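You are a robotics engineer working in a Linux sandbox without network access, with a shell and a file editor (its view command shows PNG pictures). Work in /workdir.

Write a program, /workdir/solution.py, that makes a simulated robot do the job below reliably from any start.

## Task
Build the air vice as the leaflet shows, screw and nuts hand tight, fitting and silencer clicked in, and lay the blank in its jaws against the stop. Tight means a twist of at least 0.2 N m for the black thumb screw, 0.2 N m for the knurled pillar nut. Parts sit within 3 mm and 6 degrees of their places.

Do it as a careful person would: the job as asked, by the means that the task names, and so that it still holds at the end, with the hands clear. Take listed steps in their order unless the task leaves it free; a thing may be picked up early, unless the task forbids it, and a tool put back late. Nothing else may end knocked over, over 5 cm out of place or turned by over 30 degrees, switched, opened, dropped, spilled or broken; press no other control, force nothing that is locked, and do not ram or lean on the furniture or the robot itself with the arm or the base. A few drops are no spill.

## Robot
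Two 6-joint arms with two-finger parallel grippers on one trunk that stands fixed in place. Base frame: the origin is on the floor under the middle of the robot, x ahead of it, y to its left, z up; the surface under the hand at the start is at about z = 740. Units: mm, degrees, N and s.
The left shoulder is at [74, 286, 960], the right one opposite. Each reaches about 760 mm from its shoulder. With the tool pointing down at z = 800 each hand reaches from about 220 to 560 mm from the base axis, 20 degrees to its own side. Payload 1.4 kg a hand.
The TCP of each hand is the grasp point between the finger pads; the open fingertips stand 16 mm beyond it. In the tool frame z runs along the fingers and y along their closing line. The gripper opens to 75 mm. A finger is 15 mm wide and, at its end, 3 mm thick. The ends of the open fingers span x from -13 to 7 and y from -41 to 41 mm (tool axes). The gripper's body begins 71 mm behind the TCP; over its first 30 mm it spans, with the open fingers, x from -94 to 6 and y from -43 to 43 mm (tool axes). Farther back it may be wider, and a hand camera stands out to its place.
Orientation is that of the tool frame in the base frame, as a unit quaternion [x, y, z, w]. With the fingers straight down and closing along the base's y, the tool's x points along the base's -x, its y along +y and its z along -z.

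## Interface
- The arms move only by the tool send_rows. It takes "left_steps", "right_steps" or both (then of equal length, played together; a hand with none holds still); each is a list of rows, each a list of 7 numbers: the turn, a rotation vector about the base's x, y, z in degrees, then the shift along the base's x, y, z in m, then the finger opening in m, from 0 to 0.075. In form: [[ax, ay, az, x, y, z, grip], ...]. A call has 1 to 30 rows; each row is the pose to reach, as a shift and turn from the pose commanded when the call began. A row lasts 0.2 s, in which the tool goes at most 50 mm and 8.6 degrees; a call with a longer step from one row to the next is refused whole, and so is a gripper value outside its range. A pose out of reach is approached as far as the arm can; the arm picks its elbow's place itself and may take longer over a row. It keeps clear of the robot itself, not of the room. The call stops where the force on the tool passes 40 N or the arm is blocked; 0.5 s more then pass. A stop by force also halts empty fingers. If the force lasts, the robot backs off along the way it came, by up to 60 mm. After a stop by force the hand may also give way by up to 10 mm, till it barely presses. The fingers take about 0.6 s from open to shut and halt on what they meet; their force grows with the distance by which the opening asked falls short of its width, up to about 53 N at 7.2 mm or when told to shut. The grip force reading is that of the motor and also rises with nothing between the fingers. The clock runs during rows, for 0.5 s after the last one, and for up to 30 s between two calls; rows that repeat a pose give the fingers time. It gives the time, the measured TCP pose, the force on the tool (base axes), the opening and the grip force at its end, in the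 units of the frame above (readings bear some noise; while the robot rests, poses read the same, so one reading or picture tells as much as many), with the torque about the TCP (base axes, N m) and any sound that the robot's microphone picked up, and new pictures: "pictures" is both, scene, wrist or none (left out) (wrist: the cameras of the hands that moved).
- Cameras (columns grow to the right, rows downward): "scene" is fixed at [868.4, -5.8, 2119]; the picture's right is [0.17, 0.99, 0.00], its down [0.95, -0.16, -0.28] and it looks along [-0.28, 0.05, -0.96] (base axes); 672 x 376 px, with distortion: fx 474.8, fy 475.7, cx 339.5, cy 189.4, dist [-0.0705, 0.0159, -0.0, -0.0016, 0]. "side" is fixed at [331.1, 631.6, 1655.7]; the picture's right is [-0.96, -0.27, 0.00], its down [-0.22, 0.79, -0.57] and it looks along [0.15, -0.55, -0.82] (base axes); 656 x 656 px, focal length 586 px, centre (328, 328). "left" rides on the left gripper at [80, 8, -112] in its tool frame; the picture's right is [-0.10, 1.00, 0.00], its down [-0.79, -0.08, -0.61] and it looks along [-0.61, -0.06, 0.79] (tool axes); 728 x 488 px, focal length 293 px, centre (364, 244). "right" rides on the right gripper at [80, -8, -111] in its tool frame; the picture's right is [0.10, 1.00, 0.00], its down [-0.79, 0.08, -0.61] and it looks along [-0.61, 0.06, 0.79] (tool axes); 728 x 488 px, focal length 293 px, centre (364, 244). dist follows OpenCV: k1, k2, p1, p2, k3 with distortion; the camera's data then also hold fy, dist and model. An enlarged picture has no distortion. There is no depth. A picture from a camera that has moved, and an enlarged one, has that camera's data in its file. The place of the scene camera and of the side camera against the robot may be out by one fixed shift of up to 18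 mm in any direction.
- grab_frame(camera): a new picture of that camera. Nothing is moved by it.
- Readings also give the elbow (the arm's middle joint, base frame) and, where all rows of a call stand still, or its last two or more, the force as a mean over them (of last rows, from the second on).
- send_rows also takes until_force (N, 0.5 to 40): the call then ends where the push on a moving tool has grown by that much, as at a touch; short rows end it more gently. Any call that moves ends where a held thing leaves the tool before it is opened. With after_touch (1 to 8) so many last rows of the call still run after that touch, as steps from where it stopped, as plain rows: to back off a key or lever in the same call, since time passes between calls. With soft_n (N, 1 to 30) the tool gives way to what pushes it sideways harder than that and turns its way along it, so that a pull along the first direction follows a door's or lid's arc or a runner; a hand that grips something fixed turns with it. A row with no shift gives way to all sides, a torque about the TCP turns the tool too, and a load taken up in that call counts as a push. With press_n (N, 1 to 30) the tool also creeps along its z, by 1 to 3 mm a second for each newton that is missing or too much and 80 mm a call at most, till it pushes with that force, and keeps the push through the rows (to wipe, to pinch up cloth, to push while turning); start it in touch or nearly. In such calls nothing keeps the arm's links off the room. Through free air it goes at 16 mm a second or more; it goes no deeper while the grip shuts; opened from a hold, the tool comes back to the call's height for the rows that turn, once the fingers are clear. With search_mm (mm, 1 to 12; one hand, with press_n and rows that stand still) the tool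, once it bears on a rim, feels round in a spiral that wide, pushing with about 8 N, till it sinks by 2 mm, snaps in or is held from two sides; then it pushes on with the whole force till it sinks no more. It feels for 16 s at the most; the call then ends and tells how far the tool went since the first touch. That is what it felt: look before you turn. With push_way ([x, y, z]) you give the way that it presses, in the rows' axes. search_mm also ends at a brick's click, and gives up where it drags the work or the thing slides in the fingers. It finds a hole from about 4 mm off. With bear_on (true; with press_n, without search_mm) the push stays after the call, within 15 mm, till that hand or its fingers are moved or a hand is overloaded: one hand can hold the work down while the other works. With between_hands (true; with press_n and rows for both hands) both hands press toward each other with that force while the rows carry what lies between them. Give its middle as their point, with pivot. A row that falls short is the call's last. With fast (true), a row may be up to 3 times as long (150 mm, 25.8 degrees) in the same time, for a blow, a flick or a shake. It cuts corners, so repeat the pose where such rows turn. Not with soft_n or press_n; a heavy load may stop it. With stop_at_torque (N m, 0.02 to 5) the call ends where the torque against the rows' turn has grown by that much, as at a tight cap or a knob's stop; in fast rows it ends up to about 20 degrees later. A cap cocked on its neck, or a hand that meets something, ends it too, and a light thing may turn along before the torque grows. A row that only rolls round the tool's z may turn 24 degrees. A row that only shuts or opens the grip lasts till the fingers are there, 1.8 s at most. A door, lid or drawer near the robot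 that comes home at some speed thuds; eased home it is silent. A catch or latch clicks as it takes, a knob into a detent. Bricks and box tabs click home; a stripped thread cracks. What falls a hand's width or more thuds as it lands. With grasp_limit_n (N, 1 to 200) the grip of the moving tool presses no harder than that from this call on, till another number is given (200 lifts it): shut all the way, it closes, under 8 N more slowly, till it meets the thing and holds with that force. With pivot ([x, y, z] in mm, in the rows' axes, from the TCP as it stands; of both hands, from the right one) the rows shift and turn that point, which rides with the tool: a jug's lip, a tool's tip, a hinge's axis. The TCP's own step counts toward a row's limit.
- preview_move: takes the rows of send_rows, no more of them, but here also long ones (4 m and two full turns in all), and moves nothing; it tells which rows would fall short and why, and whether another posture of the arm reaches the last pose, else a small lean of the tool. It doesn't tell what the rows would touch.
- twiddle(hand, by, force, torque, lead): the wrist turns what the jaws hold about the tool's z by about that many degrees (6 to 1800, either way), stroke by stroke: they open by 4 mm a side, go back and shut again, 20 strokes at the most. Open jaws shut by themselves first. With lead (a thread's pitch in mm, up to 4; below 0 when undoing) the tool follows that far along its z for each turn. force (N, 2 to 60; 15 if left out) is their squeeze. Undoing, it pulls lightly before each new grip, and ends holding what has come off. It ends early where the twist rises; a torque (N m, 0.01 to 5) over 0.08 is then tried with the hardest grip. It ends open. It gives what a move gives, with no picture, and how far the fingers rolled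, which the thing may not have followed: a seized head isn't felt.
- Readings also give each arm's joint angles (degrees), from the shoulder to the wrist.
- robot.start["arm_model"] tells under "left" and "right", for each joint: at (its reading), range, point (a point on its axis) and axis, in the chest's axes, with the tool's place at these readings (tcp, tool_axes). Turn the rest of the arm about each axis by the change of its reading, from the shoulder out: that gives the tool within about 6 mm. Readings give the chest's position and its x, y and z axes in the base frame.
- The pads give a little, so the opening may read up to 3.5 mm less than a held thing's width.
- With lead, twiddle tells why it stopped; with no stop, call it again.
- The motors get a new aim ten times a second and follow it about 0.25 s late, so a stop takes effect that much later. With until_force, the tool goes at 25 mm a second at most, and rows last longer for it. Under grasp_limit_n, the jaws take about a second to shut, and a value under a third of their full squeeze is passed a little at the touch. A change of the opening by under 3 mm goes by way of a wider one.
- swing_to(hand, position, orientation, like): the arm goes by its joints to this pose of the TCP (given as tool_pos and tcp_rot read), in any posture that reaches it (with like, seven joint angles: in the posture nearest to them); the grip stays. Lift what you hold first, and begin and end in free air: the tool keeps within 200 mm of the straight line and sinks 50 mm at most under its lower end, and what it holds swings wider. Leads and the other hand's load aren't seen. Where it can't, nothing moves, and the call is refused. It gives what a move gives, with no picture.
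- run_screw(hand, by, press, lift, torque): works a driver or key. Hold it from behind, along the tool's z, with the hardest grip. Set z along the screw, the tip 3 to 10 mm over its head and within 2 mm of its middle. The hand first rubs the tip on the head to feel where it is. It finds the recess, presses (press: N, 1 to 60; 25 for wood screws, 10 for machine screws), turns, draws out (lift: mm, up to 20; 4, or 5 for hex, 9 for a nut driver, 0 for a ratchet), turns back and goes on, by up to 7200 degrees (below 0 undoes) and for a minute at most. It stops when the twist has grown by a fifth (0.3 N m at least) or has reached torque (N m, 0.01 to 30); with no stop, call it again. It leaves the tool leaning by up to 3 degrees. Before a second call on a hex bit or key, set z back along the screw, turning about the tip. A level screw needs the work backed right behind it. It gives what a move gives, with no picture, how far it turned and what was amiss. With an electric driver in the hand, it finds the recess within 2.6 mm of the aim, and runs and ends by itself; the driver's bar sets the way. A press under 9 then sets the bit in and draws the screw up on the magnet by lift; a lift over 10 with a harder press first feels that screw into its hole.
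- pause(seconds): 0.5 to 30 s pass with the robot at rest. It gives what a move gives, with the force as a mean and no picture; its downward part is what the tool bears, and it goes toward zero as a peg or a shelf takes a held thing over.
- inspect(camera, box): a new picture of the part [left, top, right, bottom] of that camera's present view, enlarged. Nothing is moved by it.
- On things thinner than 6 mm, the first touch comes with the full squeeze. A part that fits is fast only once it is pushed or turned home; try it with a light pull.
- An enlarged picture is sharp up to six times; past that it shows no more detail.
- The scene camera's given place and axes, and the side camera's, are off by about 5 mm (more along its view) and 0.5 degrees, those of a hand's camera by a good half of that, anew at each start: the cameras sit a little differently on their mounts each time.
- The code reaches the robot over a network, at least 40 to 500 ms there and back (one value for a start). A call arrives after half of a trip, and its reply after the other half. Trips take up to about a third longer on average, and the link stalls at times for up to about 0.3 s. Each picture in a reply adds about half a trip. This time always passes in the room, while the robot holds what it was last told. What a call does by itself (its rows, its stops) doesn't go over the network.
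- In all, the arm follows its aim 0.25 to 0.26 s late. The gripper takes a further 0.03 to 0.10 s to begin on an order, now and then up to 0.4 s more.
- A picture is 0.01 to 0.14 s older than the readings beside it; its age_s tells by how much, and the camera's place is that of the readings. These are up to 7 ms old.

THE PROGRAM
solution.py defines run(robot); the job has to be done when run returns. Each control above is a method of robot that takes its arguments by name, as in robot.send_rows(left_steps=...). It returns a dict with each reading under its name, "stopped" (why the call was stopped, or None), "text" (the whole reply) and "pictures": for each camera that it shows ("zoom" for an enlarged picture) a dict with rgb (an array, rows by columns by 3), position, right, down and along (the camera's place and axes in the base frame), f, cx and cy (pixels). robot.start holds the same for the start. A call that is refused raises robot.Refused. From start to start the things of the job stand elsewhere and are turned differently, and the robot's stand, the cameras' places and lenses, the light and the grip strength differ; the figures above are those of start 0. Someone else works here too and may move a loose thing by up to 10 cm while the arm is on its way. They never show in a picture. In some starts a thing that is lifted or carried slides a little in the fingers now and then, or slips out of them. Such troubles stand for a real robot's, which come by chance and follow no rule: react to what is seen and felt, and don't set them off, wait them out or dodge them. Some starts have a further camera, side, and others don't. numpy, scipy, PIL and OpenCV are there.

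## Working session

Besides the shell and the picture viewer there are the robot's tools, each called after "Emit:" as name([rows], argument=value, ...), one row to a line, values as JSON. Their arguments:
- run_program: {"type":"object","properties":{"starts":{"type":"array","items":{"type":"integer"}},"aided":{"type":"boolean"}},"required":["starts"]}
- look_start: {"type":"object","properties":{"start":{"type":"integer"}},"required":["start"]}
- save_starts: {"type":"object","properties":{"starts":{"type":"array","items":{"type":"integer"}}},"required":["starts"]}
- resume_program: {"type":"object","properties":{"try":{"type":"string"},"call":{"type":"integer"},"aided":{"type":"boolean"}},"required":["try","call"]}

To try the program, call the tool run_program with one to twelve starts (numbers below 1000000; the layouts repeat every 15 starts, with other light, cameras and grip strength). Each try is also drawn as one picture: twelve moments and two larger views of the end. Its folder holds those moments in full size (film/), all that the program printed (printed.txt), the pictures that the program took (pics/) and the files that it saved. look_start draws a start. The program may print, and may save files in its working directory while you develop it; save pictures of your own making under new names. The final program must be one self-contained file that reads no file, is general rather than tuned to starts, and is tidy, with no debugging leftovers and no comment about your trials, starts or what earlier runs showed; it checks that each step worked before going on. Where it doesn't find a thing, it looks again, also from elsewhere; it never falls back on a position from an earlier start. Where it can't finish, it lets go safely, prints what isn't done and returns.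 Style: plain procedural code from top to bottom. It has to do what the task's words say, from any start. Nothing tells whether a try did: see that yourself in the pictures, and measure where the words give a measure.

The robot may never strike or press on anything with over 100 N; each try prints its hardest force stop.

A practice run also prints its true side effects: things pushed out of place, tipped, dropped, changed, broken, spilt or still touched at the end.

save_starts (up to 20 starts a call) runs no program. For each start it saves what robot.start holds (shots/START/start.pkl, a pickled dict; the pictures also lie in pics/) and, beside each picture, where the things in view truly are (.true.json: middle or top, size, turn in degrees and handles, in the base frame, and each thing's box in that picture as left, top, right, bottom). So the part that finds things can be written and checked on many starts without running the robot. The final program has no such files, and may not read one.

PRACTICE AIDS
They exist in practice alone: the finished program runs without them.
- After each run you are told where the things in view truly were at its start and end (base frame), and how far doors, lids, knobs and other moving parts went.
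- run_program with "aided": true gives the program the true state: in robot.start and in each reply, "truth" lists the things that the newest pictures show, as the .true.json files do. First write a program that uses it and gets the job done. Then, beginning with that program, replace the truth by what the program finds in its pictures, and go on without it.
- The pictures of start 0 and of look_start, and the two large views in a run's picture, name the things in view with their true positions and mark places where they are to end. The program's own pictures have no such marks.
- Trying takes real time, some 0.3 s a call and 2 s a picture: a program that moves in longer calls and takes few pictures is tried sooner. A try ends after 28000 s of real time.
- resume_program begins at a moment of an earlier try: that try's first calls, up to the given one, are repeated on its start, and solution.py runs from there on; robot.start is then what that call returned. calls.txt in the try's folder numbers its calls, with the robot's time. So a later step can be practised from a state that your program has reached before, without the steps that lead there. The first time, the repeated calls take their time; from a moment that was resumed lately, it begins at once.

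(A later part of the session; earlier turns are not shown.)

```bash
cd /workdir/dev; cat s3_vision.py s4_arm.py
```

```text
# ---------------------------------------------------------------- fitting shapes to pictures

def make_view(picture, correction=np.eye(4)):
    """A picture with its camera's pose in the map."""
    u, _, vt = np.linalg.svd(np.column_stack([picture["right"], picture["down"], picture["along"]]))
    image = np.ascontiguousarray(picture["rgb"])
    f, cx, cy = picture["f"], picture["cx"] - 0.5, picture["cy"] - 0.5
    if picture.get("dist") is not None:
        lens = np.array([[f, 0, cx], [0, picture.get("fy", f), cy], [0, 0, 1]])
        plain = np.array([[f, 0, cx], [0, f, cy], [0, 0, 1]])
        image = cv2.undistort(image, lens, np.asarray(picture["dist"], float), None, plain)
    read = pose(u @ vt, picture["position"])
    return dict(read=read, T=correction @ read, f=f, c=np.array([cx, cy]), image=image,
                size=np.array(image.shape[1::-1]), cache={})


def project(view, points):
    local = apply(inv(view["T"]), points)
    return local[..., :2] / np.maximum(local[..., 2:], 1) * view["f"] + view["c"], local[..., 2]


def sight(view, pixel):
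    return unit(view["T"][:3, :3] @ np.r_[(pixel - view["c"]) / view["f"], 1])


def on_level(view, pixel, z):
    ray = sight(view, pixel)
    return view["T"][:3, 3] + ray * (z - view["T"][2, 3]) / min(ray[2], -0.02)


def middle(thing):
    return apply(thing["T"], SHAPES[thing["kind"]]["middle"])


def halved(view, level):
    """The picture, halved so many times."""
    if level == 0:
        return view["image"]
    if level not in view["cache"]:
        view["cache"][level] = cv2.pyrDown(halved(view, level - 1).astype(np.float32))
    return view["cache"][level]


def outline(thing, eye):
    """A thing's sharp edges and its round flanks as seen from eye: points, directions, spacing."""
    model = SHAPES[thing["kind"]]
    points, directions = [model["points"]], [model["directions"]]
    eye = apply(inv(thing["T"]), eye)
    for F, r0, z0, r1, z1 in model["cones"]:
        x, y, z = (eye - F[:3, 3]) @ F[:3, :3]
        cosine = (r0 + (r1 - r0) * (z - z0) / (z1 - z0)) / (np.hypot(x, y) + 1e-6)
        for side in (-1, 1) if abs(cosine) < 0.9 else ():
            a = np.arctan2(y, x) + side * np.arccos(cosine)
            ends = apply(F, [[r * np.cos(a), r * np.sin(a), h] for r, h in ((r0, z0), (r1, z1))])
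            flank, along = line_points(*ends, 0.7)
            points.append(flank)
            directions.append(along)
    points = np.vstack(points)
    gaps = np.r_[model["gaps"], np.full(len(points) - len(model["gaps"]), 0.7)]
    return apply(thing["T"], points), np.vstack(directions) @ thing["T"][:3, :3].T, gaps


def hidden(points, eye, solids):
    """Which points the solids hide from eye."""
    covered = np.zeros(len(points), bool)
    length = np.linalg.norm(points - eye, axis=1)
    rays = (points - eye) / length[:, None]
    for solid in solids:
        model, grown = SHAPES[solid["kind"]], solid.get("grown", -0.05)
        to = middle(solid) - eye
        near = np.flatnonzero((to @ to - (rays @ to) ** 2 < (model["radius"] + 3) ** 2) & ~covered)
        if not len(near):
            continue
        start, ways = apply(inv(solid["T"]), eye), rays[near] @ solid["T"][:3, :3]
        to = model["centres"] - start
        i, k = np.nonzero((to * to).sum(1) - (ways @ to.T) ** 2 < (model["radii"] + 2) ** 2)
        outside = (model["planes"][..., :3] @ start + model["planes"][..., 3] - grown)[k]
        slope = np.einsum("npc,nc->np", model["planes"][k, :, :3], ways[i])
        cut = -outside / np.where(np.abs(slope) < 1e-9, 1e-9, slope)
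        enter = np.where(slope <= -1e-9, cut, 0).max(1, initial=0)
        leave = np.where(slope > -1e-9, cut, 1e9).min(1, initial=1e9)
        covered[near[i[enter < np.minimum(leave, length[near[i]])]]] = True
    return covered


def visible_edges(view, things, blockers, pixels=4.0, most=500):
    """Edge points of the things that the view should show: points, directions, the things' doubts."""
    eye = view["T"][:3, 3]
    parts = [outline(thing, eye) for thing in things]
    points, directions, gaps = (np.concatenate(column) for column in zip(*parts))
    doubts = np.concatenate([np.full(len(p[0]), t.get("doubt", 0) if len(things) > 1 else 0)
                             for p, t in zip(parts, things)])
    at, depth = project(view, points)
    share = np.linalg.norm(project(view, points + directions * gaps[:, None])[0] - at, axis=1) / pixels
    share = np.minimum(share, 1) * ((depth > 20) & (at > 3).all(1) & (at < view["size"] - 4).all(1))
    share *= min(1, 2 * most / (share.sum() + 1e-9))
    keep = np.flatnonzero(np.arange(len(share)) * 0.618034 % 1 < share)
    keep = keep[~hidden(points[keep], eye, list(things) + list(blockers))]
    return points[keep], directions[keep], doubts[keep]


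def edge_normals(view, points, directions):
    at = project(view, points)[0]
    along = unit(project(view, points + 0.05 * directions)[0] - at)
    return at, along[:, ::-1] * [-1, 1]


def edges_across(view, at, normals, reach):
    """For each pixel, the offsets and strengths (0 to 1) of the sharp steps along its normal."""
    level = int(np.clip(np.log2(reach / 5), 0, 3))
    scale = 2 ** level
    steps = np.arange(-int(reach / scale) - 5, int(reach / scale) + 6)
    grid = at[:, None] / scale + steps[:, None] * normals[:, None]
    image = halved(view, level)
    rows = [cv2.remap(image, (grid + side * (normals[:, ::-1] * [1, -1])[:, None]).astype(np.float32), None,
                      cv2.INTER_LINEAR, borderMode=cv2.BORDER_REPLICATE).astype(np.float32)
            for side in (-1.8, -0.6, 0.6, 1.8)]
    kernel = np.array([[0.10, 0.08, -0.25, -0.55, 0, 0.55, 0.25, -0.08, -0.10]], np.float32)
    step = np.linalg.norm(cv2.filter2D(sum(rows) / 4, -1, kernel), axis=2)[:, 3:-3]
    slant = np.linalg.norm(cv2.blur(rows[3] + rows[2] - rows[1] - rows[0], (3, 1)), axis=2)[:, 4:-4] / 4
    before, here, after = step[:, :-2], step[:, 1:-1], step[:, 2:]
    peak = (here > before) & (here >= after)
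    offsets = steps[4:-4] + np.where(peak, (after - before) / (2 * (2 * here - before - after) + 1e-6), 0)
    grain = view_grain(view) / scale ** 0.7 + 0.8
    power = (here / (grain + 1.2 * slant)) ** 3
    strength = peak * power / (1 + power) * (here > 0.3 * cv2.dilate(here, np.ones((1, 9), np.uint8)))
    return offsets * scale, strength * (0.7 + 0.3 * here / (here + 6 * grain))


def view_grain(view):
    if "grain" not in view["cache"]:
        rows = view["image"][::6].astype(np.float32)
        view["cache"]["grain"] = 0.9 * np.median(np.linalg.norm(rows[:, 2:] - rows[:, :-2], axis=2))
    return view["cache"]["grain"]


def moved(things, X):
    return [dict(thing, T=X @ thing["T"]) for thing in things]


def fit(things, views, blockers, prior, pivot, reach, start=np.eye(4), most=500):
    """Finds the motion X of the things, taken as one body, that lays their edges on the pictures'.

    prior is X's covariance about pivot, reach how far off (mm) start may be. Gives X, what the
    pictures alone know of it, the share of the edges that were found and their number.
    """
    X, stiffness = start, np.linalg.inv(prior)
    scales = [view["f"] / np.linalg.norm(apply(X, pivot) - view["T"][:3, 3]) for view in views]
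    stages = int(np.clip(np.ceil(np.log2(reach * max(scales) / 2)), 1, 5))
    for stage in range(stages + 1):
        if stage in (0, stages - 1):
            seen = [visible_edges(view, moved(things, X), blockers, most=most) for view in views]
            seen_at = X
        data = []
        for view, scale, (points, directions, doubts) in zip(views, scales, seen):
            if len(points) > 3:
                since = X @ inv(seen_at)
                width = 2.0 if stage == stages else max(reach * scale / 2 ** stage, 2.5)
                at, normals = edge_normals(view, apply(since, points), directions @ since[:3, :3].T)
                slack = doubts * view["f"] / project(view, points)[1]
                data.append((view, apply(inv(seen_at), points), at, normals, np.hypot(width / 2, slack), slack,
                             *edges_across(view, at, normals, width + min(2 * slack.max(), 5))))
        for _ in range(4):
            known, pull, found, count = np.zeros((6, 6)), np.zeros(6), 0.0, 0
            for view, points, at, normals, width, slack, offsets, strength in data:
                points = apply(X, points)
                now, depth = project(view, points)
                miss = offsets - ((now - at) * normals).sum(1)[:, None]
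                weights = strength * np.exp(-0.5 * (miss / width[:, None]) ** 2)
                total = weights.sum(1)
                error = (weights ** 2 * miss).sum(1) / ((weights ** 2).sum(1) + 1e-12)
                push = np.c_[normals * view["f"], -((now - view["c"]) * normals).sum(1)] / depth[:, None]
                push = push @ view["T"][:3, :3].T
                J = np.c_[push, np.cross(points - apply(X, pivot), push)]
                trust = total ** 2 / (total ** 2 + 0.08) / (0.6 * width ** 3 + 12 * slack ** 2)
                known += J.T @ (J * trust[:, None])
                pull += J.T @ (trust * error)
                found += np.minimum(weights.max(1) * 1.4, 1).sum()
                count += len(points)
            twist = np.linalg.solve(known + stiffness, pull - stiffness @ pose_twist(X, pivot))
            X = twist_pose(twist, apply(X, pivot)) @ X
    twist = pose_twist(X, pivot)
    odd = max(twist @ stiffness @ twist - 16, 0)
    return dict(X=X, known=known, support=found / max(count, 1) - 0.006 * odd, count=count)


def edge_maps(view, level):
    """Eight maps (0 to 255) of how clearly an edge of each direction runs close by each pixel."""
    if ("edges", level) not in view["cache"]:
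        image = halved(view, level).astype(np.float32)
        image = cv2.GaussianBlur(image, (0, 0), 0.7) - 0.9 * cv2.GaussianBlur(image, (0, 0), 2.2)
        gx, gy = cv2.Sobel(image, -1, 1, 0), cv2.Sobel(image, -1, 0, 1)
        xx, yy, xy = (cv2.transform(g, np.ones((1, 3))) for g in (gx * gx, gy * gy, gx * gy))
        energy = np.hypot(xx - yy, 2 * xy) + 1e-6
        clear = energy / (energy + (3.2 * view_grain(view) / 1.6 ** level + 7) ** 2)
        clear *= energy > 0.25 * cv2.dilate(energy, np.ones((5, 5), np.uint8))
        cosine, sine = (xx - yy) / energy, 2 * xy / energy
        maps = []
        for angle in np.arange(8) * np.pi / 4:
            match = np.clip((cosine * float(np.cos(angle)) + sine * float(np.sin(angle)) - 0.55) * 3, 0, 1)
            near = cv2.GaussianBlur(cv2.dilate(match * clear, np.ones((3, 3), np.uint8)), (0, 0), 1.0)
            maps.append(np.clip(near - 0.6 * cv2.blur(near, (21, 21)), 0, 1) * 255)
        view["cache"]["edges", level] = np.array(maps, np.uint8)
    return view["cache"]["edges", level]


def edge_scores(view, points, directions, level, reach):
    """How well the edge points match the picture for each shift (in pixels of that level)."""
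    stride = len(points) // 200 + 1
    at, normals = edge_normals(view, points[::stride], directions[::stride])
    channels = np.rint(np.arctan2(normals[:, 1], normals[:, 0]) * 8 / np.pi).astype(int) % 8
    maps, total = edge_maps(view, level), np.zeros((2 * reach + 1,) * 2, np.uint16)
    for channel, (u, v) in zip(channels, np.rint(at / 2 ** level - reach).astype(int).tolist()):
        u0, u1, v0, v1 = max(u, 0), min(u + len(total), maps.shape[2]), max(v, 0), min(v + len(total), maps.shape[1])
        if u0 < u1 and v0 < v1:
            total[v0 - v:v1 - v, u0 - u:u1 - u] += maps[channel, v0:v1, u0:u1]
    return total / (255 * len(at))


def search(things, views, blockers, prior, pivot, tries, level=1):
    """Like fit, where the prior is too wide for it: tries poses from the prior in the first view."""
    view, random = views[0], np.random.default_rng(1)
    points, directions, _ = visible_edges(view, things, blockers, 4.0, 200)
    if len(points) < 8:
        return dict(X=np.eye(4), known=np.zeros((6, 6)), support=0.0, count=0)
    centre = points[np.linalg.norm(points - np.median(points, axis=0), axis=1).argmin()]
    home, depth = project(view, centre)
    H = np.array([project(view, apply(twist_pose(1e-3 * e, pivot), centre))[0] - home for e in np.eye(6)]).T * 1e3
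    in_picture = H @ prior @ H.T
    gain = prior @ H.T @ np.linalg.inv(in_picture)
    reach = int(min(3.2 * np.sqrt(np.linalg.eigvalsh(in_picture).max()), 220) / 2 ** level) + 2
    shifts = (np.mgrid[-reach:reach + 1, -reach:reach + 1][::-1].transpose(1, 2, 0)) * 2 ** level
    unlikely = 0.004 * ((shifts @ np.linalg.inv(in_picture)) * shifts).sum(2)
    guesses = []
    for i in range(tries):
        twist = np.linalg.cholesky(prior) @ random.standard_normal(6) * (i > 0)
        twist -= gain @ H @ twist
        X = twist_pose(twist, pivot)
        scores = edge_scores(view, apply(X, points), directions @ X[:3, :3].T, level, reach) - unlikely
        aim = project(view, apply(X, centre))[0] + shifts.reshape(-1, 2)[scores.argmax()]
        for _ in range(2):
            twist += gain @ (aim - project(view, apply(twist_pose(twist, pivot), centre))[0])
        guesses.append((scores.max(), twist_pose(twist, pivot)))
    guesses.sort(key=lambda guess: -guess[0])
    fits = [fit(things, views, blockers, prior, pivot, 5 * 2 ** level * depth / view["f"], X, 250)
            for _, X in guesses[:1 + tries // 12]]
    best = max(fits, key=lambda f: f["support"] * min(1, f["count"] / (0.6 * len(points))))
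    return fit(things, views, blockers, prior, pivot, 3 * depth / view["f"], best["X"])


# ---------------------------------------------------------------- the arms' geometry

LIMITS = np.array([[-125, -60, 20, -85, -80, -115], [125, 112, 165, 85, 80, 115]], float)
FRICTION = np.array([0.45, 1.5, 1.1, 1.05, 0.75, 0.6])  # degrees by which each joint trails its command
DRAG = np.array([0, 0, 0, 0.5, 0.5, 0.5])  # rows by which the wrist's joints lag behind the others
STIFFNESS = np.array([80, 80, 80, 10, 10, 10]) * 1000 * np.radians(1) ** 2  # N mm per square degree
WRIST = np.array([-44.0, 0.0, -166.3])
OFFSET, UPPER_ARM, FOREARM, CROOK, WRIST_LINK = 20.0, 264.0, 252.24, 13.76, 74.0
SPAN, OPEN = 514.0, 75.0
PAD = np.array([0.0, 0.0, 10.0])  # the point of the tool frame that pinches
FLEX = 0.45  # mm that the arm bends, unseen by its motors, for each newton of push


def tool_pose(arm, angles):
    """The tool's pose at these joint angles, and its twist for a degree of each joint."""
    links = ((0, 0, 0), (OFFSET, 0, 0), (0, 0, UPPER_ARM), ry(-CROOK) @ (0, 0, FOREARM), (0, 0, WRIST_LINK), (0, 0, 0))
    T, axes, points = pose(p=arm.shoulder), [], []
    for link, axis, angle in zip(links, (2, 1, 1, 1, 0, 2), np.radians(angles)):
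        T = T @ pose(rot(np.eye(3)[axis] * angle), link)
        axes.append(T[:3, axis])
        points.append(T[:3, 3])
    T = T @ pose(p=-WRIST)
    return T, np.radians(np.vstack([np.cross(axes, T[:3, 3] - points).T, np.transpose(axes)]))


def joint_angles(arm, T):
    """The joint angles for one tool pose or a stack of them, and by how much (mm) the arm is too short."""
    R = T[..., :3, :3]
    x, y, z = np.moveaxis(R @ WRIST + T[..., :3, 3] - arm.shoulder, -1, 0)
    swing = np.arctan2(y, x)
    c, s = np.cos(swing)[..., None], np.sin(swing)[..., None]
    outward, sideways = c * R[..., 0, :] + s * R[..., 1, :], c * R[..., 1, :] - s * R[..., 0, :]
    pitch = np.arctan2(outward[..., 2], R[..., 2, 2]) % (2 * np.pi)
    out, up = np.hypot(x, y) - OFFSET - WRIST_LINK * np.sin(pitch), z - WRIST_LINK * np.cos(pitch)
    span = np.clip(np.hypot(out, up), 20, SPAN)
    elbow = np.arccos((span ** 2 - UPPER_ARM ** 2 - FOREARM ** 2) / (2 * UPPER_ARM * FOREARM))
    shoulder = np.arctan2(out, up) - np.arctan2(FOREARM * np.sin(elbow), UPPER_ARM + FOREARM * np.cos(elbow))
    elbow = elbow + np.radians(CROOK)
    angles = [swing, shoulder, elbow, pitch - shoulder - elbow, -np.arcsin(np.clip(sideways[..., 2], -1, 1)),
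              np.arctan2(sideways[..., 0], sideways[..., 1])]
    return np.degrees(np.stack(angles, -1)), np.hypot(out, up) - SPAN


def make_arm(name, side):
    """An arm. Its error, which the hand camera measures, is a shift, six joint offsets and a sag."""
    return SimpleNamespace(
        name=name, side=side, shoulder=np.array([60.0, 300 * side, 960]), camera=None, local=np.eye(4),
        error=np.r_[np.zeros(9), 0.3], doubt=np.diag(np.square([18, 18, 3, 0.8, 0.8, 0.8, 2.2, 1.8, 2.8, 0.3])),
        angles=None, sent=None, grip=OPEN, opening=OPEN, held=None, load=np.zeros(6), trim=np.zeros(6), parked=False)


def sag(angles):
    """How much the arm's weight bends each joint, relatively."""
    upper, fore, wrist = np.moveaxis(np.sin(np.radians(np.cumsum(angles[..., 1:4], -1) - (0, CROOK, 0))), -1, 0)
    return np.stack([0 * upper, upper + 0.6 * fore + 0.2 * wrist, 1.5 * fore + 0.45 * wrist, wrist, 0 * upper, 0 * upper], -1)


def hand(arm, angles=None):
    """Where the tool truly is at these joint readings, or at the present ones."""
    angles = arm.angles if angles is None else angles
    return arm.local @ shifted(tool_pose(arm, angles + arm.error[3:9] + arm.error[9] * sag(angles))[0], arm.error[:3])


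def readings_for(arm, T):
    """The joint readings that put the tool at a pose or a stack of them, and the room left to the arm's limits."""
    T = pose(p=-arm.error[:3]) @ inv(arm.local) @ T
    angles, short = joint_angles(arm, T)
    angles = angles - arm.error[3:9]
    angles = angles - arm.error[9] * sag(angles)
    room = np.minimum(np.minimum(angles - LIMITS[0], LIMITS[1] - angles).min(-1), -short)
    return np.clip(angles, *LIMITS), room
```

```bash
cd /workdir/dev; cat s6_move.py
```

```text
# ---------------------------------------------------------------- keeping clear

CELL, MAP_CORNER, MAP_SIZE = 2.0, np.array([-100.0, -1000.0]), (600, 1000)
WALL = 1300


def cells(points):
    index = np.rint((points[..., :2] - MAP_CORNER) / CELL).astype(np.int32)
    return index[..., 0].clip(0, MAP_SIZE[0] - 1), index[..., 1].clip(0, MAP_SIZE[1] - 1)


def footprint(points):
    return paint(np.zeros(MAP_SIZE, np.uint8), np.transpose(cells(points))[:, ::-1], 1)


def height_map(world, without=None):
    """The height of what stands at each place: things, the robot's own beam, and whatever is beside the table."""
    heights = np.full(MAP_SIZE, TABLE, np.float32)
    x, y = (MAP_CORNER[i] + CELL * np.arange(MAP_SIZE[i]) for i in (0, 1))
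    low, high = world.table.min(0), world.table.max(0)
    heights[np.ix_(x > low[0] + 60, (y < low[1] - 35) | (y > high[1] + 35))] = WALL
    heights[np.ix_(x < 170, np.abs(y) < 410)] = 925
    for thing in world.things:
        model = SHAPES[thing["kind"]]
        for piece, planes in zip(model["pieces"], model["planes"] @ inv(thing["T"])) if thing is not without else ():
            rows, columns = cells(apply(thing["T"], piece))
            window = np.s_[rows.min():rows.max() + 1, columns.min():columns.max() + 1]
            mask = paint(np.zeros(heights[window].shape, np.uint8), np.c_[columns - columns.min(), rows - rows.min()], 1)
            top = apply(thing["T"], piece)[:, 2].max()
            for a, b, c, d in planes[planes[:, 2] > 0.3]:
                top = np.minimum(top, -(a * x[window[0], None] + b * y[window[1]] + d) / c)
            heights[window] = np.maximum(heights[window], top * mask)
    return heights


def widened(heights, margin):
    size = 2 * int(margin / CELL) + 1
    return cv2.dilate(heights, cv2.getStructuringElement(cv2.MORPH_ELLIPSE if size < 15 else cv2.MORPH_RECT, (size, size)))


def hand_points(narrow, wide):
    """Points of the hand (tool frame) that must stay clear while its opening is between the two."""
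    points = []
    for z, x0, thickness in ((16, -6, 2.7), (8, -12, 4), (0, -18, 5.2), (-11, -27, 7), (-22, -37, 12), (-33, -47, 17),
                             (-44, -66, 22), (-54, -97, 29)):
        across = np.linspace(narrow / 2 + 1, wide / 2 + thickness, int((wide - narrow + 2 * thickness) / 20) + 2)
        points += itertools.product(np.linspace(x0, 6.5, int((6 - x0) / 11) + 2), np.r_[across, -across], [z])
    points += itertools.product((-99, -65, -30, 9), (-47, -16, 16, 47), [-62])
    ball = unit(np.array(list(itertools.product((-1, 0, 1), repeat=3)), float))
    camera = np.vstack([(87, 0, -118) + ball * (25, 32, 25), (48, 0, -118) + ball[::2] * 18])
    return np.vstack([points, camera, drum(38, -240, -150, -44)[::2]])


def lift_needed(heights, poses, points):
    """How far each pose must be raised for the points to be above the heights."""
    placed = np.float32(points) @ np.float32(poses[..., :3, :3]).swapaxes(-1, -2) + np.float32(poses[..., None, :3, 3])
    return (heights[cells(placed)] - placed[..., 2]).max(-1)


# ---------------------------------------------------------------- moving

class Trouble(Exception):
    """A step did not work out."""


def take(world, reply):
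    """Notes the readings of a reply."""
    for arm in world.arms:
        angles = np.delete(reply[arm.name + "_joint angles"], 2) - (0, 0, 0, 0, 90, 0)
        angles = angles * (-arm.side, 1, 1, 1, -arm.side, -arm.side)
        T, J = tool_pose(arm, angles)
        arm.angles = angles + np.linalg.pinv(J[:3]) @ (reply[arm.name + "_tool_pos"] - T[:3, 3])
        arm.opening = reply[arm.name + "_opening"]
        arm.force, arm.moment = np.array(reply[arm.name + "_force"]), np.array(reply[arm.name + "_moment"])
    for sound in re.findall("snap|click|pop", " ".join(re.findall("heard:.*", reply["text"]))):
        world.clicked = sound != "pop"
    return reply


def strain(arm, angles, wrench):
    """How far each joint's command must lead for the tool to exert a force (N) and torque (N mm)."""
    return tool_pose(arm, angles)[1].T @ wrench / STIFFNESS


def drive(world, arm, commands, grips=None, **stop):
    """Sends joint commands, a row each, or several where the step is too long. Tells whether a torque ended them."""
    poses, openings = [arm.sent], [arm.grip]
    for angles, grip in zip(commands, np.broadcast_to(arm.grip if grips is None else grips, len(commands))):
        last = poses[-1]
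        step = pose_twist(tool_pose(arm, angles)[0] @ inv(last), last[:3, 3])
        count = int(max(np.linalg.norm(step[:3]) / 140, np.degrees(np.linalg.norm(step[3:])) / 25)) + 1
        poses += [twist_pose(step * (i + 1) / count, last[:3, 3]) @ last for i in range(count)]
        openings += [float(np.clip(grip, 0, OPEN))] * count
    ends = list(range(len(poses), 1, -30))[::-1]
    for first, end in zip([1] + ends, ends):
        rows = [np.r_[np.degrees(rotvec(T[:3, :3] @ arm.sent[:3, :3].T)), (T - arm.sent)[:3, 3] / 1000, grip / 1000].tolist()
                for T, grip in zip(poses[first:end], openings[first:end])]
        reply = take(world, world.robot.send_rows(**{arm.name + "_steps": rows}, fast=True, **stop))
        arm.sent, arm.grip, arm.parked = poses[end - 1], openings[end - 1], False
        if reply["stopped"]:
            arm.sent = tool_pose(arm, arm.angles)[0]
            if "torque" not in reply["stopped"]:
                raise Trouble(reply["stopped"])
            return True
    return False


def at_rest(arm, angles):
    """The command that holds the arm at these readings with no joint straining against its friction."""
    droop = (-0.07, 1.03, -0.05, 0.48, 0, 0) - sag(angles) * (0, 0.73, 0, 0.42, 0, 0)
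    return angles - droop + arm.trim + strain(arm, angles, arm.load)


def along(arm, path, push=0.0):
    """The commands that take the arm through these readings, each joint led by its friction, pushing down (N)."""
    steps = np.diff(np.vstack([arm.angles, path]), axis=0)
    leads = np.clip(steps * len(path) / 0.1, -1, 1) * FRICTION + steps * DRAG
    return [at_rest(arm, angles) + lead + strain(arm, angles, np.r_[-push * UP, 0, 0, 0]) for angles, lead in zip(path, leads)]


def eased(steps):
    """Shares from 0 to 1, slow at both ends."""
    return 0.5 - 0.5 * np.cos(np.linspace(0, np.pi, int(steps) + 3))


def straight(arm, goal, step):
    """Readings on the straight way from where the tool is to goal, about step mm apart."""
    start = hand(arm)
    twist = pose_twist(goal @ inv(start), start[:3, 3])
    shares = eased(max(np.linalg.norm(twist[:3]), 150 * np.linalg.norm(twist[3:])) / step)[1:]
    return readings_for(arm, np.array([twist_pose(twist * share, start[:3, 3]) @ start for share in shares]))[0]


def glide(world, arm, goal, step=10.0, grip=None):
    """Goes straight to goal, to within a few mm."""
    path = straight(arm, goal, step)
    drive(world, arm, along(arm, [*path, path[-1]]), grip)


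def run_in(arm, aim, tip, start):
    """The change of the joints that shifts the tip to `start` and in which every joint takes a fair part."""
    J = lever(tip) @ tool_pose(arm, aim)[1]
    changes = np.array([(-0.7, 0, elbow, 0, 0, -1.5) for elbow in np.arange(0.5, 6, 0.25)])
    changes[:, [1, 3, 4]] = np.linalg.solve(J[:3, [1, 3, 4]], (start - changes @ J[:3].T).T).T
    least = np.minimum(changes[:, 1:4] / (-1.2, 1.5, -1.5), 1).min(1)
    return changes[np.argmax(15 * least - np.degrees(np.linalg.norm(changes @ J[3:].T, axis=1)))]


def alight(world, arm, goal, way=(), grip=None, free=True, start=10 * UP):
    """Comes down on goal from `start` beside it, after the readings of way.

    All joints ease in together from the same side each time, so that their error repeats. Where
    goal is in free air, that error is trimmed out for the next moves.
    """
    aim = readings_for(arm, goal)[0]
    change = run_in(arm, aim, goal[:3, :3] @ (arm.held["in_hand"][:3, 3] if arm.held else PAD), start)
    top, last = np.clip(aim + change, *LIMITS), way[-1] if len(way) else arm.angles
    commands = along(arm, [*way, *(last + np.outer((0.4, 0.8, 1, 1), top - last))])
    shares = np.r_[np.linspace(1, 0, 6)[1:] ** 2, 0]
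    commands += [at_rest(arm, aim + (share + step * DRAG) * (top - aim)) - np.sign(change) * FRICTION
                 for share, step in zip(shares, np.diff(np.r_[1, shares]))] + [at_rest(arm, aim)]
    drive(world, arm, commands, np.where(np.arange(len(commands)) < len(way) // 2, arm.grip, arm.grip if grip is None else grip))
    if free:
        miss = aim - arm.angles
        arm.trim = 0.97 * arm.trim + 0.25 * miss * (np.abs(miss).max() < 1.5)
    trace("alight", (hand(arm) - goal)[:3, 3].round(1), arm.trim.round(1), "J3 %d" % aim[2], free)


def folded(arm, swing):
    """The joint angles of the arm drawn in, and swung outward by so many degrees."""
    return np.array([swing * arm.side, 2, 104, 74, 0, 0.0])


def sweep(first, last):
    """Joint angles from first to last, easing in and out, and how far along each is."""
    share = eased((np.abs(last - first) / (7, 6, 9, 12, 12, 14)).max())
    return first + np.outer(share, last - first), share


def way_to(world, arm, goal, grip=None):
    """Readings that take the tool up, across over everything, and down to just above goal."""
    if arm.parked:
        drive(world, arm, sweep(arm.angles, folded(arm, 15))[0][::2])
    arm.local = np.eye(4)
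    start = hand(arm)
    points = hand_points(min(arm.opening, grip or OPEN), max(arm.opening, grip or 0))
    if arm.held:
        points = np.vstack([points, apply(arm.held["in_hand"], SHAPES[arm.held["kind"]]["corners"])])
    heights = height_map(world)
    heights = widened(np.maximum(heights * (heights < WALL), np.float32(TABLE + 35)), 24) + 25
    ends = np.array([start, goal])
    for _ in range(5):
        first, last = readings_for(arm, ends)[0]
        across, share = sweep(first, last)
        lifts = lift_needed(heights, np.array([hand(arm, angles) for angles in across]), points).clip(0, 120)
        if lifts.max() < 2:
            break
        ends[:, 2, 3] += [(lifts * np.minimum(2 - 2 * share, 1)).max(), (lifts * np.minimum(2 * share, 1)).max()]
    rise, fall = ends[:, 2, 3] - (start[2, 3], goal[2, 3])
    up = [shifted(start, UP * z) for z in (4, 10, 20, 35, *range(55, 500, 25)) if z < rise - 5]
    down = [shifted(goal, UP * z) for z in range(12, 500, 25) if z < fall][::-1]
    return [readings_for(arm, T)[0] for T in up] + list(across) + [readings_for(arm, T)[0] for T in down]


def travel(world, arm, goal, grip=None):
    alight(world, arm, goal, way_to(world, arm, shifted(goal, UP * 10), grip), grip)


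def descend(world, arm, goal, grip=None):
    """Goes straight to just above goal and alights on it."""
    alight(world, arm, goal, straight(arm, shifted(goal, UP * 14), 12), grip, free=False)


def swing_aside(world, arm):
    """Sends the arm to its place beside the shoulder."""
    T = pose(rz(80 * arm.side) @ DOWN, (90, 520 * arm.side, 980))
    take(world, world.robot.swing_to(hand=arm.name, position=T[:3, 3].tolist(),
                                     orientation=Rotation.from_matrix(T[:3, :3]).as_quat().tolist()))
    arm.sent, arm.parked = T, True


def park(world, arm):
    """Takes the arm out of the way."""
    if not arm.parked:
        drive(world, arm, along(arm, way_to(world, arm, hand(arm, folded(arm, 15)))))
        swing_aside(world, arm)
```

```bash
cd /workdir/dev; cat s7_look.py
```

```text
# ---------------------------------------------------------------- looking

def hand_shapes(arm):
    T, (swing, shoulder, elbow) = hand(arm), arm.angles[:3]
    upper = pose(rz(swing), arm.shoulder + arm.error[:3]) @ pose(ry(shoulder), (OFFSET, 0, 0))
    return [dict(kind="finger", T=T @ pose(p=(0, arm.opening / 2, 0)), grown=1.0),
            dict(kind="thumb", T=T @ pose(p=(0, -arm.opening / 2, 0)), grown=1.0), dict(kind="palm", T=T),
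            dict(kind="limb", T=upper), dict(kind="limb", T=upper @ pose(ry(elbow - CROOK), UP * UPPER_ARM))]


def solids(world, *without):
    """Everything that can hide something else."""
    found = list(world.things)
    for arm in world.arms:
        found += hand_shapes(arm) if not arm.parked else []
        if arm.held:
            arm.held["T"] = hand(arm) @ arm.held["in_hand"]
            found.append(arm.held)
    return [solid for solid in found if not any(solid is other for other in without)]


def pixels_in(picture, view, points):
    """Where points show in a camera's whole picture, distortion and all."""
    offsets = project(view, points)[0] - view["c"]
    k1, k2 = picture["dist"][:2] if picture.get("dist") is not None else (0, 0)
    r2 = np.minimum(np.square(offsets / view["f"]).sum(1, keepdims=True), 1.5)
    return view["c"] + offsets * (1 + k1 * r2 + k2 * r2 ** 2)


def enlarged(world, camera, size, centre, zoom):
    half = size / zoom / 2
    centre = np.clip(centre, half, size - half)
    box = np.rint(np.r_[centre - half, centre + half]).astype(int).tolist()
    return world.robot.inspect(camera=camera, box=box)["pictures"]["zoom"]


def camera_view(world, camera, T, points=None, most=6.0):
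    """A new view from a camera at pose T, enlarged to the points if there are any."""
    if points is None:
        picture = world.robot.grab_frame(camera=camera)["pictures"][camera]
    else:
        picture = world.robot.start["pictures"][camera]
        whole = dict(make_view(picture), T=T)
        at = pixels_in(picture, whole, points).clip(0, whole["size"])
        zoom = np.clip((whole["size"] / (np.ptp(at, axis=0) + 1)).min(), 1.2, most)
        picture = enlarged(world, camera, whole["size"], (at.min(0) + at.max(0)) / 2, zoom)
    return dict(make_view(picture), T=T)


def hand_view(world, arm, points=None):
    return camera_view(world, arm.name, hand(arm) @ arm.camera, points, 3.5)


def around(thing, margin):
    """The corners of a box around a thing."""
    corners = apply(thing["T"], SHAPES[thing["kind"]]["corners"])
    return np.array(list(itertools.product(*zip(corners.min(0) - margin, corners.max(0) + margin))))


def mount_camera(world, arm):
    """Finds how the hand camera sits on the hand, from how it sees the open fingers."""
    view = make_view(world.robot.start["pictures"][arm.name], inv(tool_pose(arm, arm.angles)[0]))
    fingers = [dict(kind=kind, T=pose(p=(0, side * OPEN / 2, 0))) for kind, side in (("finger", 1), ("thumb", -1))]
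    result = search(fingers, [view], [], spread(3, 0.3), view["T"][:3, 3], 12, 0)
    arm.camera = inv(result["X"]) @ view["T"] if result["support"] > 0.5 else view["T"]


def vice(world):
    return [world.base] + [thing for thing in world.things if thing.get("home")]


def follow_vice(world):
    """Notes how the vice has slid on the table, from a new view of the scene camera, which it gives."""
    view = camera_view(world, "scene", world.cameras["scene"], around(world.base, 25))
    parts = vice(world)
    result = search(parts, [view], solids(world, *parts), spread((4, 4, 0.01), (0.01, 0.01, 1)), middle(world.base), 4)
    trace("vice", result["support"], result["count"], pose_twist(result["X"], middle(world.base)) * DEG)
    if result["support"] < 0.45 - 20 / (result["count"] + 1):
        raise Trouble("the vice is not where it was")
    for thing in parts if result["support"] * result["count"] > 120 else ():
        thing["T"] = result["X"] @ thing["T"]
    return view


def take_bearings(world, arm, views):
    """Corrects the arm's error, and the views, by where they show the vice. Tells whether they do."""
    arm.local, before = np.eye(4), hand(arm)
    T, J = hand(arm), tool_pose(arm, arm.angles)[1]
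    H = np.c_[np.eye(6, 3), J, J @ sag(arm.angles)]
    noise = spread(0.7, 0.15) + 0.15 ** 2 * np.outer(J[:, 0], J[:, 0])
    prior = H @ arm.doubt @ H.T + 4 * noise
    for view in views:
        view["T"] = T @ arm.camera
    tries = 48 if np.trace(prior[3:, 3:]) > np.radians(1.5) ** 2 else 4
    result = search(vice(world), views, solids(world, *vice(world)), prior, T[:3, 3], tries)
    seen = result["support"] > 0.5 and result["count"] > 60
    if seen:
        twist = pose_twist(inv(result["X"]), T[:3, 3])
        gain = arm.doubt @ H.T @ np.linalg.inv(H @ arm.doubt @ H.T + noise + np.linalg.pinv(result["known"]))
        arm.error = arm.error + gain @ twist
        arm.doubt = 1.03 * (arm.doubt - gain @ H @ arm.doubt)
    arm.local = (inv(result["X"]) @ T if seen else before) @ inv(hand(arm))
    for view in views:
        view["T"] = hand(arm) @ arm.camera
    trace("bearings", arm.name, result["support"], result["count"], pose_twist(inv(result["X"]), T[:3, 3]) * DEG, arm.error)
    return seen


def find_vice(world, arm, *views):
    """Notes where the vice is and where the hand is against it. Gives the scene camera's view of it."""
    view = follow_vice(world)
    if not take_bearings(world, arm, [hand_view(world, arm), *views]):
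        raise Trouble("the %s hand's camera does not find the vice" % arm.name)
    return view


def use(world, arm):
    for other in world.arms:
        if other is not arm:
            park(world, other)


def outlooks(world, arm, centre, distances, spots):
    """Tool poses in free air from which the hand camera has centre at one of the spots of its picture."""
    bearing, poses = np.degrees(np.arctan2(*(centre - arm.shoulder)[1::-1])), []
    for turn, tilt, distance, spot in itertools.product(range(-90, 91, 30), (-30, -10, 10, 35), distances, spots):
        R = rz(bearing + turn) @ ry(-tilt) @ DOWN
        poses.append(pose(R, centre - R @ apply(arm.camera, distance * unit(np.r_[spot, 1]))))
    poses = np.array(poses)
    clear = lift_needed(widened(height_map(world), 30), poses, hand_points(OPEN, OPEN)) < -35
    return poses[clear & (readings_for(arm, poses)[1] > 8)]


def calibrate(world, arm):
    """Measures the arm's error by looking at the base from the postures that tell most about it."""
    use(world, arm)
    centre, seen = middle(world.base), 0
    poses = outlooks(world, arm, centre, (260, 340, 420), ((0, 0), (-0.4, 0), (0.4, 0), (0, -0.4), (0, 0.4)))
    choices = [(T, np.c_[np.eye(6, 3), tool_pose(arm, readings_for(arm, T)[0])[1], np.zeros(6)]) for T in poses]
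    for _ in range(min(10, len(choices))):
        gains = [np.linalg.det(H @ arm.doubt @ H.T + spread(1, 0.2)) for _, H in choices]
        near = [np.linalg.norm(T[:3, 3] - centre) for T, _ in choices]
        travel(world, arm, choices.pop(np.argmax(gains / np.power(near, 2)) if seen else np.argmin(near))[0])
        seen += take_bearings(world, arm, [hand_view(world, arm, around(world.base, 10 if seen > 2 else 50))])
        if seen == 5:
            return
    raise Trouble("the %s hand's camera does not find the base" % arm.name)


def viewpoints(world, centre):
    """Takes a hand camera close to a point, from one side and then from another. Yields its arm at each."""
    arm = min(world.arms, key=lambda arm: abs(np.linalg.norm(centre - arm.shoulder) - 450) + 40 * arm.parked)
    use(world, arm)
    poses = outlooks(world, arm, centre, (210, 260, 330, 420), ((0, -0.45), (0, 0)))
    if not len(poses):
        raise Trouble("no hand camera gets near enough")
    eyes = (poses @ arm.camera)[:, :3, 3] - centre
    costs = np.linalg.norm(eyes, axis=1) / 300 - np.minimum(unit(eyes)[:, 2], 0.92)
    for _ in range(2):
        travel(world, arm, poses[costs.argmin()], OPEN)
        yield arm
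        costs = costs + 3 * np.maximum(unit(eyes) @ unit(eyes[costs.argmin()]), 0.72)


def identify(views, things, kinds, centre):
    """The thing of those kinds that the views show best near centre, in whatever pose, besides the known things."""
    grid, guesses = np.mgrid[-24:25:1.5, -24:25:1.5, -21:22:3].reshape(3, -1).T + centre, []
    for thing in things:
        if np.linalg.norm(middle(thing) - centre) < SHAPES[thing["kind"]]["radius"] + 40:
            grid = grid[~inside(grid, thing, -1) | (grid[:, 2] == grid[:, 2].max())]
    shifts = [np.rint((project(view, grid)[0] - project(view, centre)[0]) / 4 + 45).clip(0, 90).astype(int) for view in views]
    for kind in kinds:
        tilts = [resting(kind, ry(tilt)) for tilt in range(0, 181, 15)] if kind in ROUND else rests(kind)
        for rest in tilts:
            for turn in range(0, 360, 360 if kind in ROUND and abs(rest[2, 2]) > 0.99 else 12):
                thing = dict(kind=kind, T=pose(rz(turn)) @ rest)
                scores = -1.0 * (grid[:, 2] < TABLE + middle(thing)[2] - 6)
                thing["T"] = shifted(thing["T"], centre - middle(thing))
                for view, shift in zip(views, shifts):
                    scores += edge_scores(view, *visible_edges(view, [thing], [], 6.0, 80)[:2], 2, 45)[shift[:, 1], shift[:, 0]]
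                guesses.append((scores.max(), dict(thing, T=shifted(thing["T"], grid[scores.argmax()] - centre))))
    found = []
    for score, thing in sorted(guesses, key=lambda guess: -guess[0])[:14]:
        thing["T"] = fit([thing], views, things, spread(3, 8), middle(thing), 3, most=200)["X"] @ thing["T"]
        fits = [fit([thing], [view], things, spread(1, 1), middle(thing), 2, most=200) for view in views]
        found.append(dict(thing, clear=np.mean([f["support"] * min(1, f["count"] / 60) for f in fits]), doubt=1.5))
    return max(found, key=lambda thing: thing["clear"])


def examine(world, centre, kinds):
    """Looks closely at a place, and adds the thing of those kinds that is there. Tells whether there is one."""
    box = centre + (30 + max(SHAPES[kind]["radius"] for kind in kinds)) * np.vstack([np.eye(3), -np.eye(3)])
    views = [hand_view(world, arm, box) for arm in viewpoints(world, centre)]
    thing = identify(views, world.things, kinds, centre)
    trace("examine", kinds, centre.round(), thing["kind"], thing["clear"], middle(thing).round(), lean(thing["T"]))
    for view in views:
        trace_view("examine", view, [thing], world.things)
    axis, ray = thing["T"][:3, 2], sum(unit(view["T"][:3, 3] - centre) for view in views)
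    if abs(axis[2]) > 0.996:
        thing["T"] = about(turn_onto(axis, UP * np.sign(axis[2])), middle(thing)) @ thing["T"]
    for gap in around(thing, 0)[0, 2] - np.array([TABLE, TABLE + RACK_TOP]):
        thing["T"] = shifted(thing["T"], -ray / ray[2] * gap * (abs(gap) < 6))
    world.things += [thing] if thing["clear"] > 0.58 else []
    return thing["clear"] > 0.58


def missing(world):
    return [kind for kind, number in KINDS.items() if len(of_kind(world.things, kind)) < number]


def seek(world):
    """Examines the odd spots of the view from above while parts are missing."""
    heights = widened(height_map(world), 6).clip(TABLE, TABLE + 60)
    for pixel in odd_spots(world.top, world.things, world.table):
        if set(missing(world)) - {"spacer"}:
            level = heights[cells(on_level(world.top, pixel, TABLE + 25))]
            examine(world, on_level(world.top, pixel, max(level + 5, TABLE + 18)), missing(world))


def overview(world, camera, area, zoom):
    """A view from above on area (x0, x1, y0, y1), joined from enlarged pictures of a fixed camera."""
    picture = world.robot.grab_frame(camera=camera)["pictures"][camera]
    whole = make_view(picture)
    whole["T"] = world.cameras.setdefault(camera, whole["T"])
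    spots = np.array(list(itertools.product(np.arange(*area[:2], 15), np.arange(*area[2:], 15), [TABLE + 10])))
    at = pixels_in(picture, whole, spots)
    at, tile, views = at[(at > 0).all(1) & (at < whole["size"]).all(1)], whole["size"] / zoom * 0.94, [whole]
    for v in np.arange(at[:, 1].min(initial=9999), at[:, 1].max(initial=0), tile[1]):
        row = at[np.abs(at[:, 1] - v - tile[1] / 2) <= tile[1] / 2 + 1, 0]
        for u in np.arange(row.min(), row.max() + 0.1, tile[0]):
            views.append(dict(make_view(enlarged(world, camera, whole["size"], (u, v) + tile / 2, zoom)), T=whole["T"]))
    top = overhead(views, area)
    table_top(top)
    return top


def find_parts(world):
    """Adds the standing parts that the view from above shows and that aren't known yet."""
    for rounds, least in ((False, 0.95), (True, 1.1)):
        find(world.top, world.things, {kind: n for kind, n in KINDS.items() if (kind in ROUND) == rounds}, least, world.ghosts)


def survey(world):
    """Finds the table and the things on it with the scene camera."""
    whole = make_view(world.robot.grab_frame(camera="scene")["pictures"]["scene"])
    world.table = table_top(overhead([whole], (100, 1100, -950, 950), 1.0))
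    low, high = world.table.min(0), world.table.max(0)
    world.area = (low[0] - 25, low[0] + 540, max(low[1], -760), min(high[1], 760))
    world.top = top = overview(world, "scene", world.area, 4)
    find(top, world.things, dict(base=1), 0.6)
    if not world.things:
        raise Trouble("the base is not to be seen")
    world.base = base = world.things[0]
    base["T"] = fit([base], [top], [], spread(20, (0.01, 0.01, 1)), middle(base), 4)["X"] @ base["T"]
    top["T"], world.cameras["scene"] = (shifted(T, UP * (TABLE - base["T"][2, 3])) for T in (top["T"], world.cameras["scene"]))
    base.update(T=pose(rz(heading(base["T"])), (*base["T"][:2, 3], TABLE)), doubt=0)
    find(top, world.things, dict(leaflet=1, rack=1), 0.5)
    find_parts(world)
    trace_view("survey", top, world.things)


def wake(world):
    """Clears the arms from the table, finds the things on it and calibrates the arms."""
    take(world, world.robot.start)
    for arm in world.arms:
        mount_camera(world, arm)
    for arm in world.arms:
        swing_aside(world, arm)
    survey(world)
    left, right = world.arms
    calibrate(world, right)
    left.error[:3], left.doubt[:3, :3] = right.error[:3], right.doubt[:3, :3] + np.eye(3) * 9
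    calibrate(world, left)
    seek(world)
```

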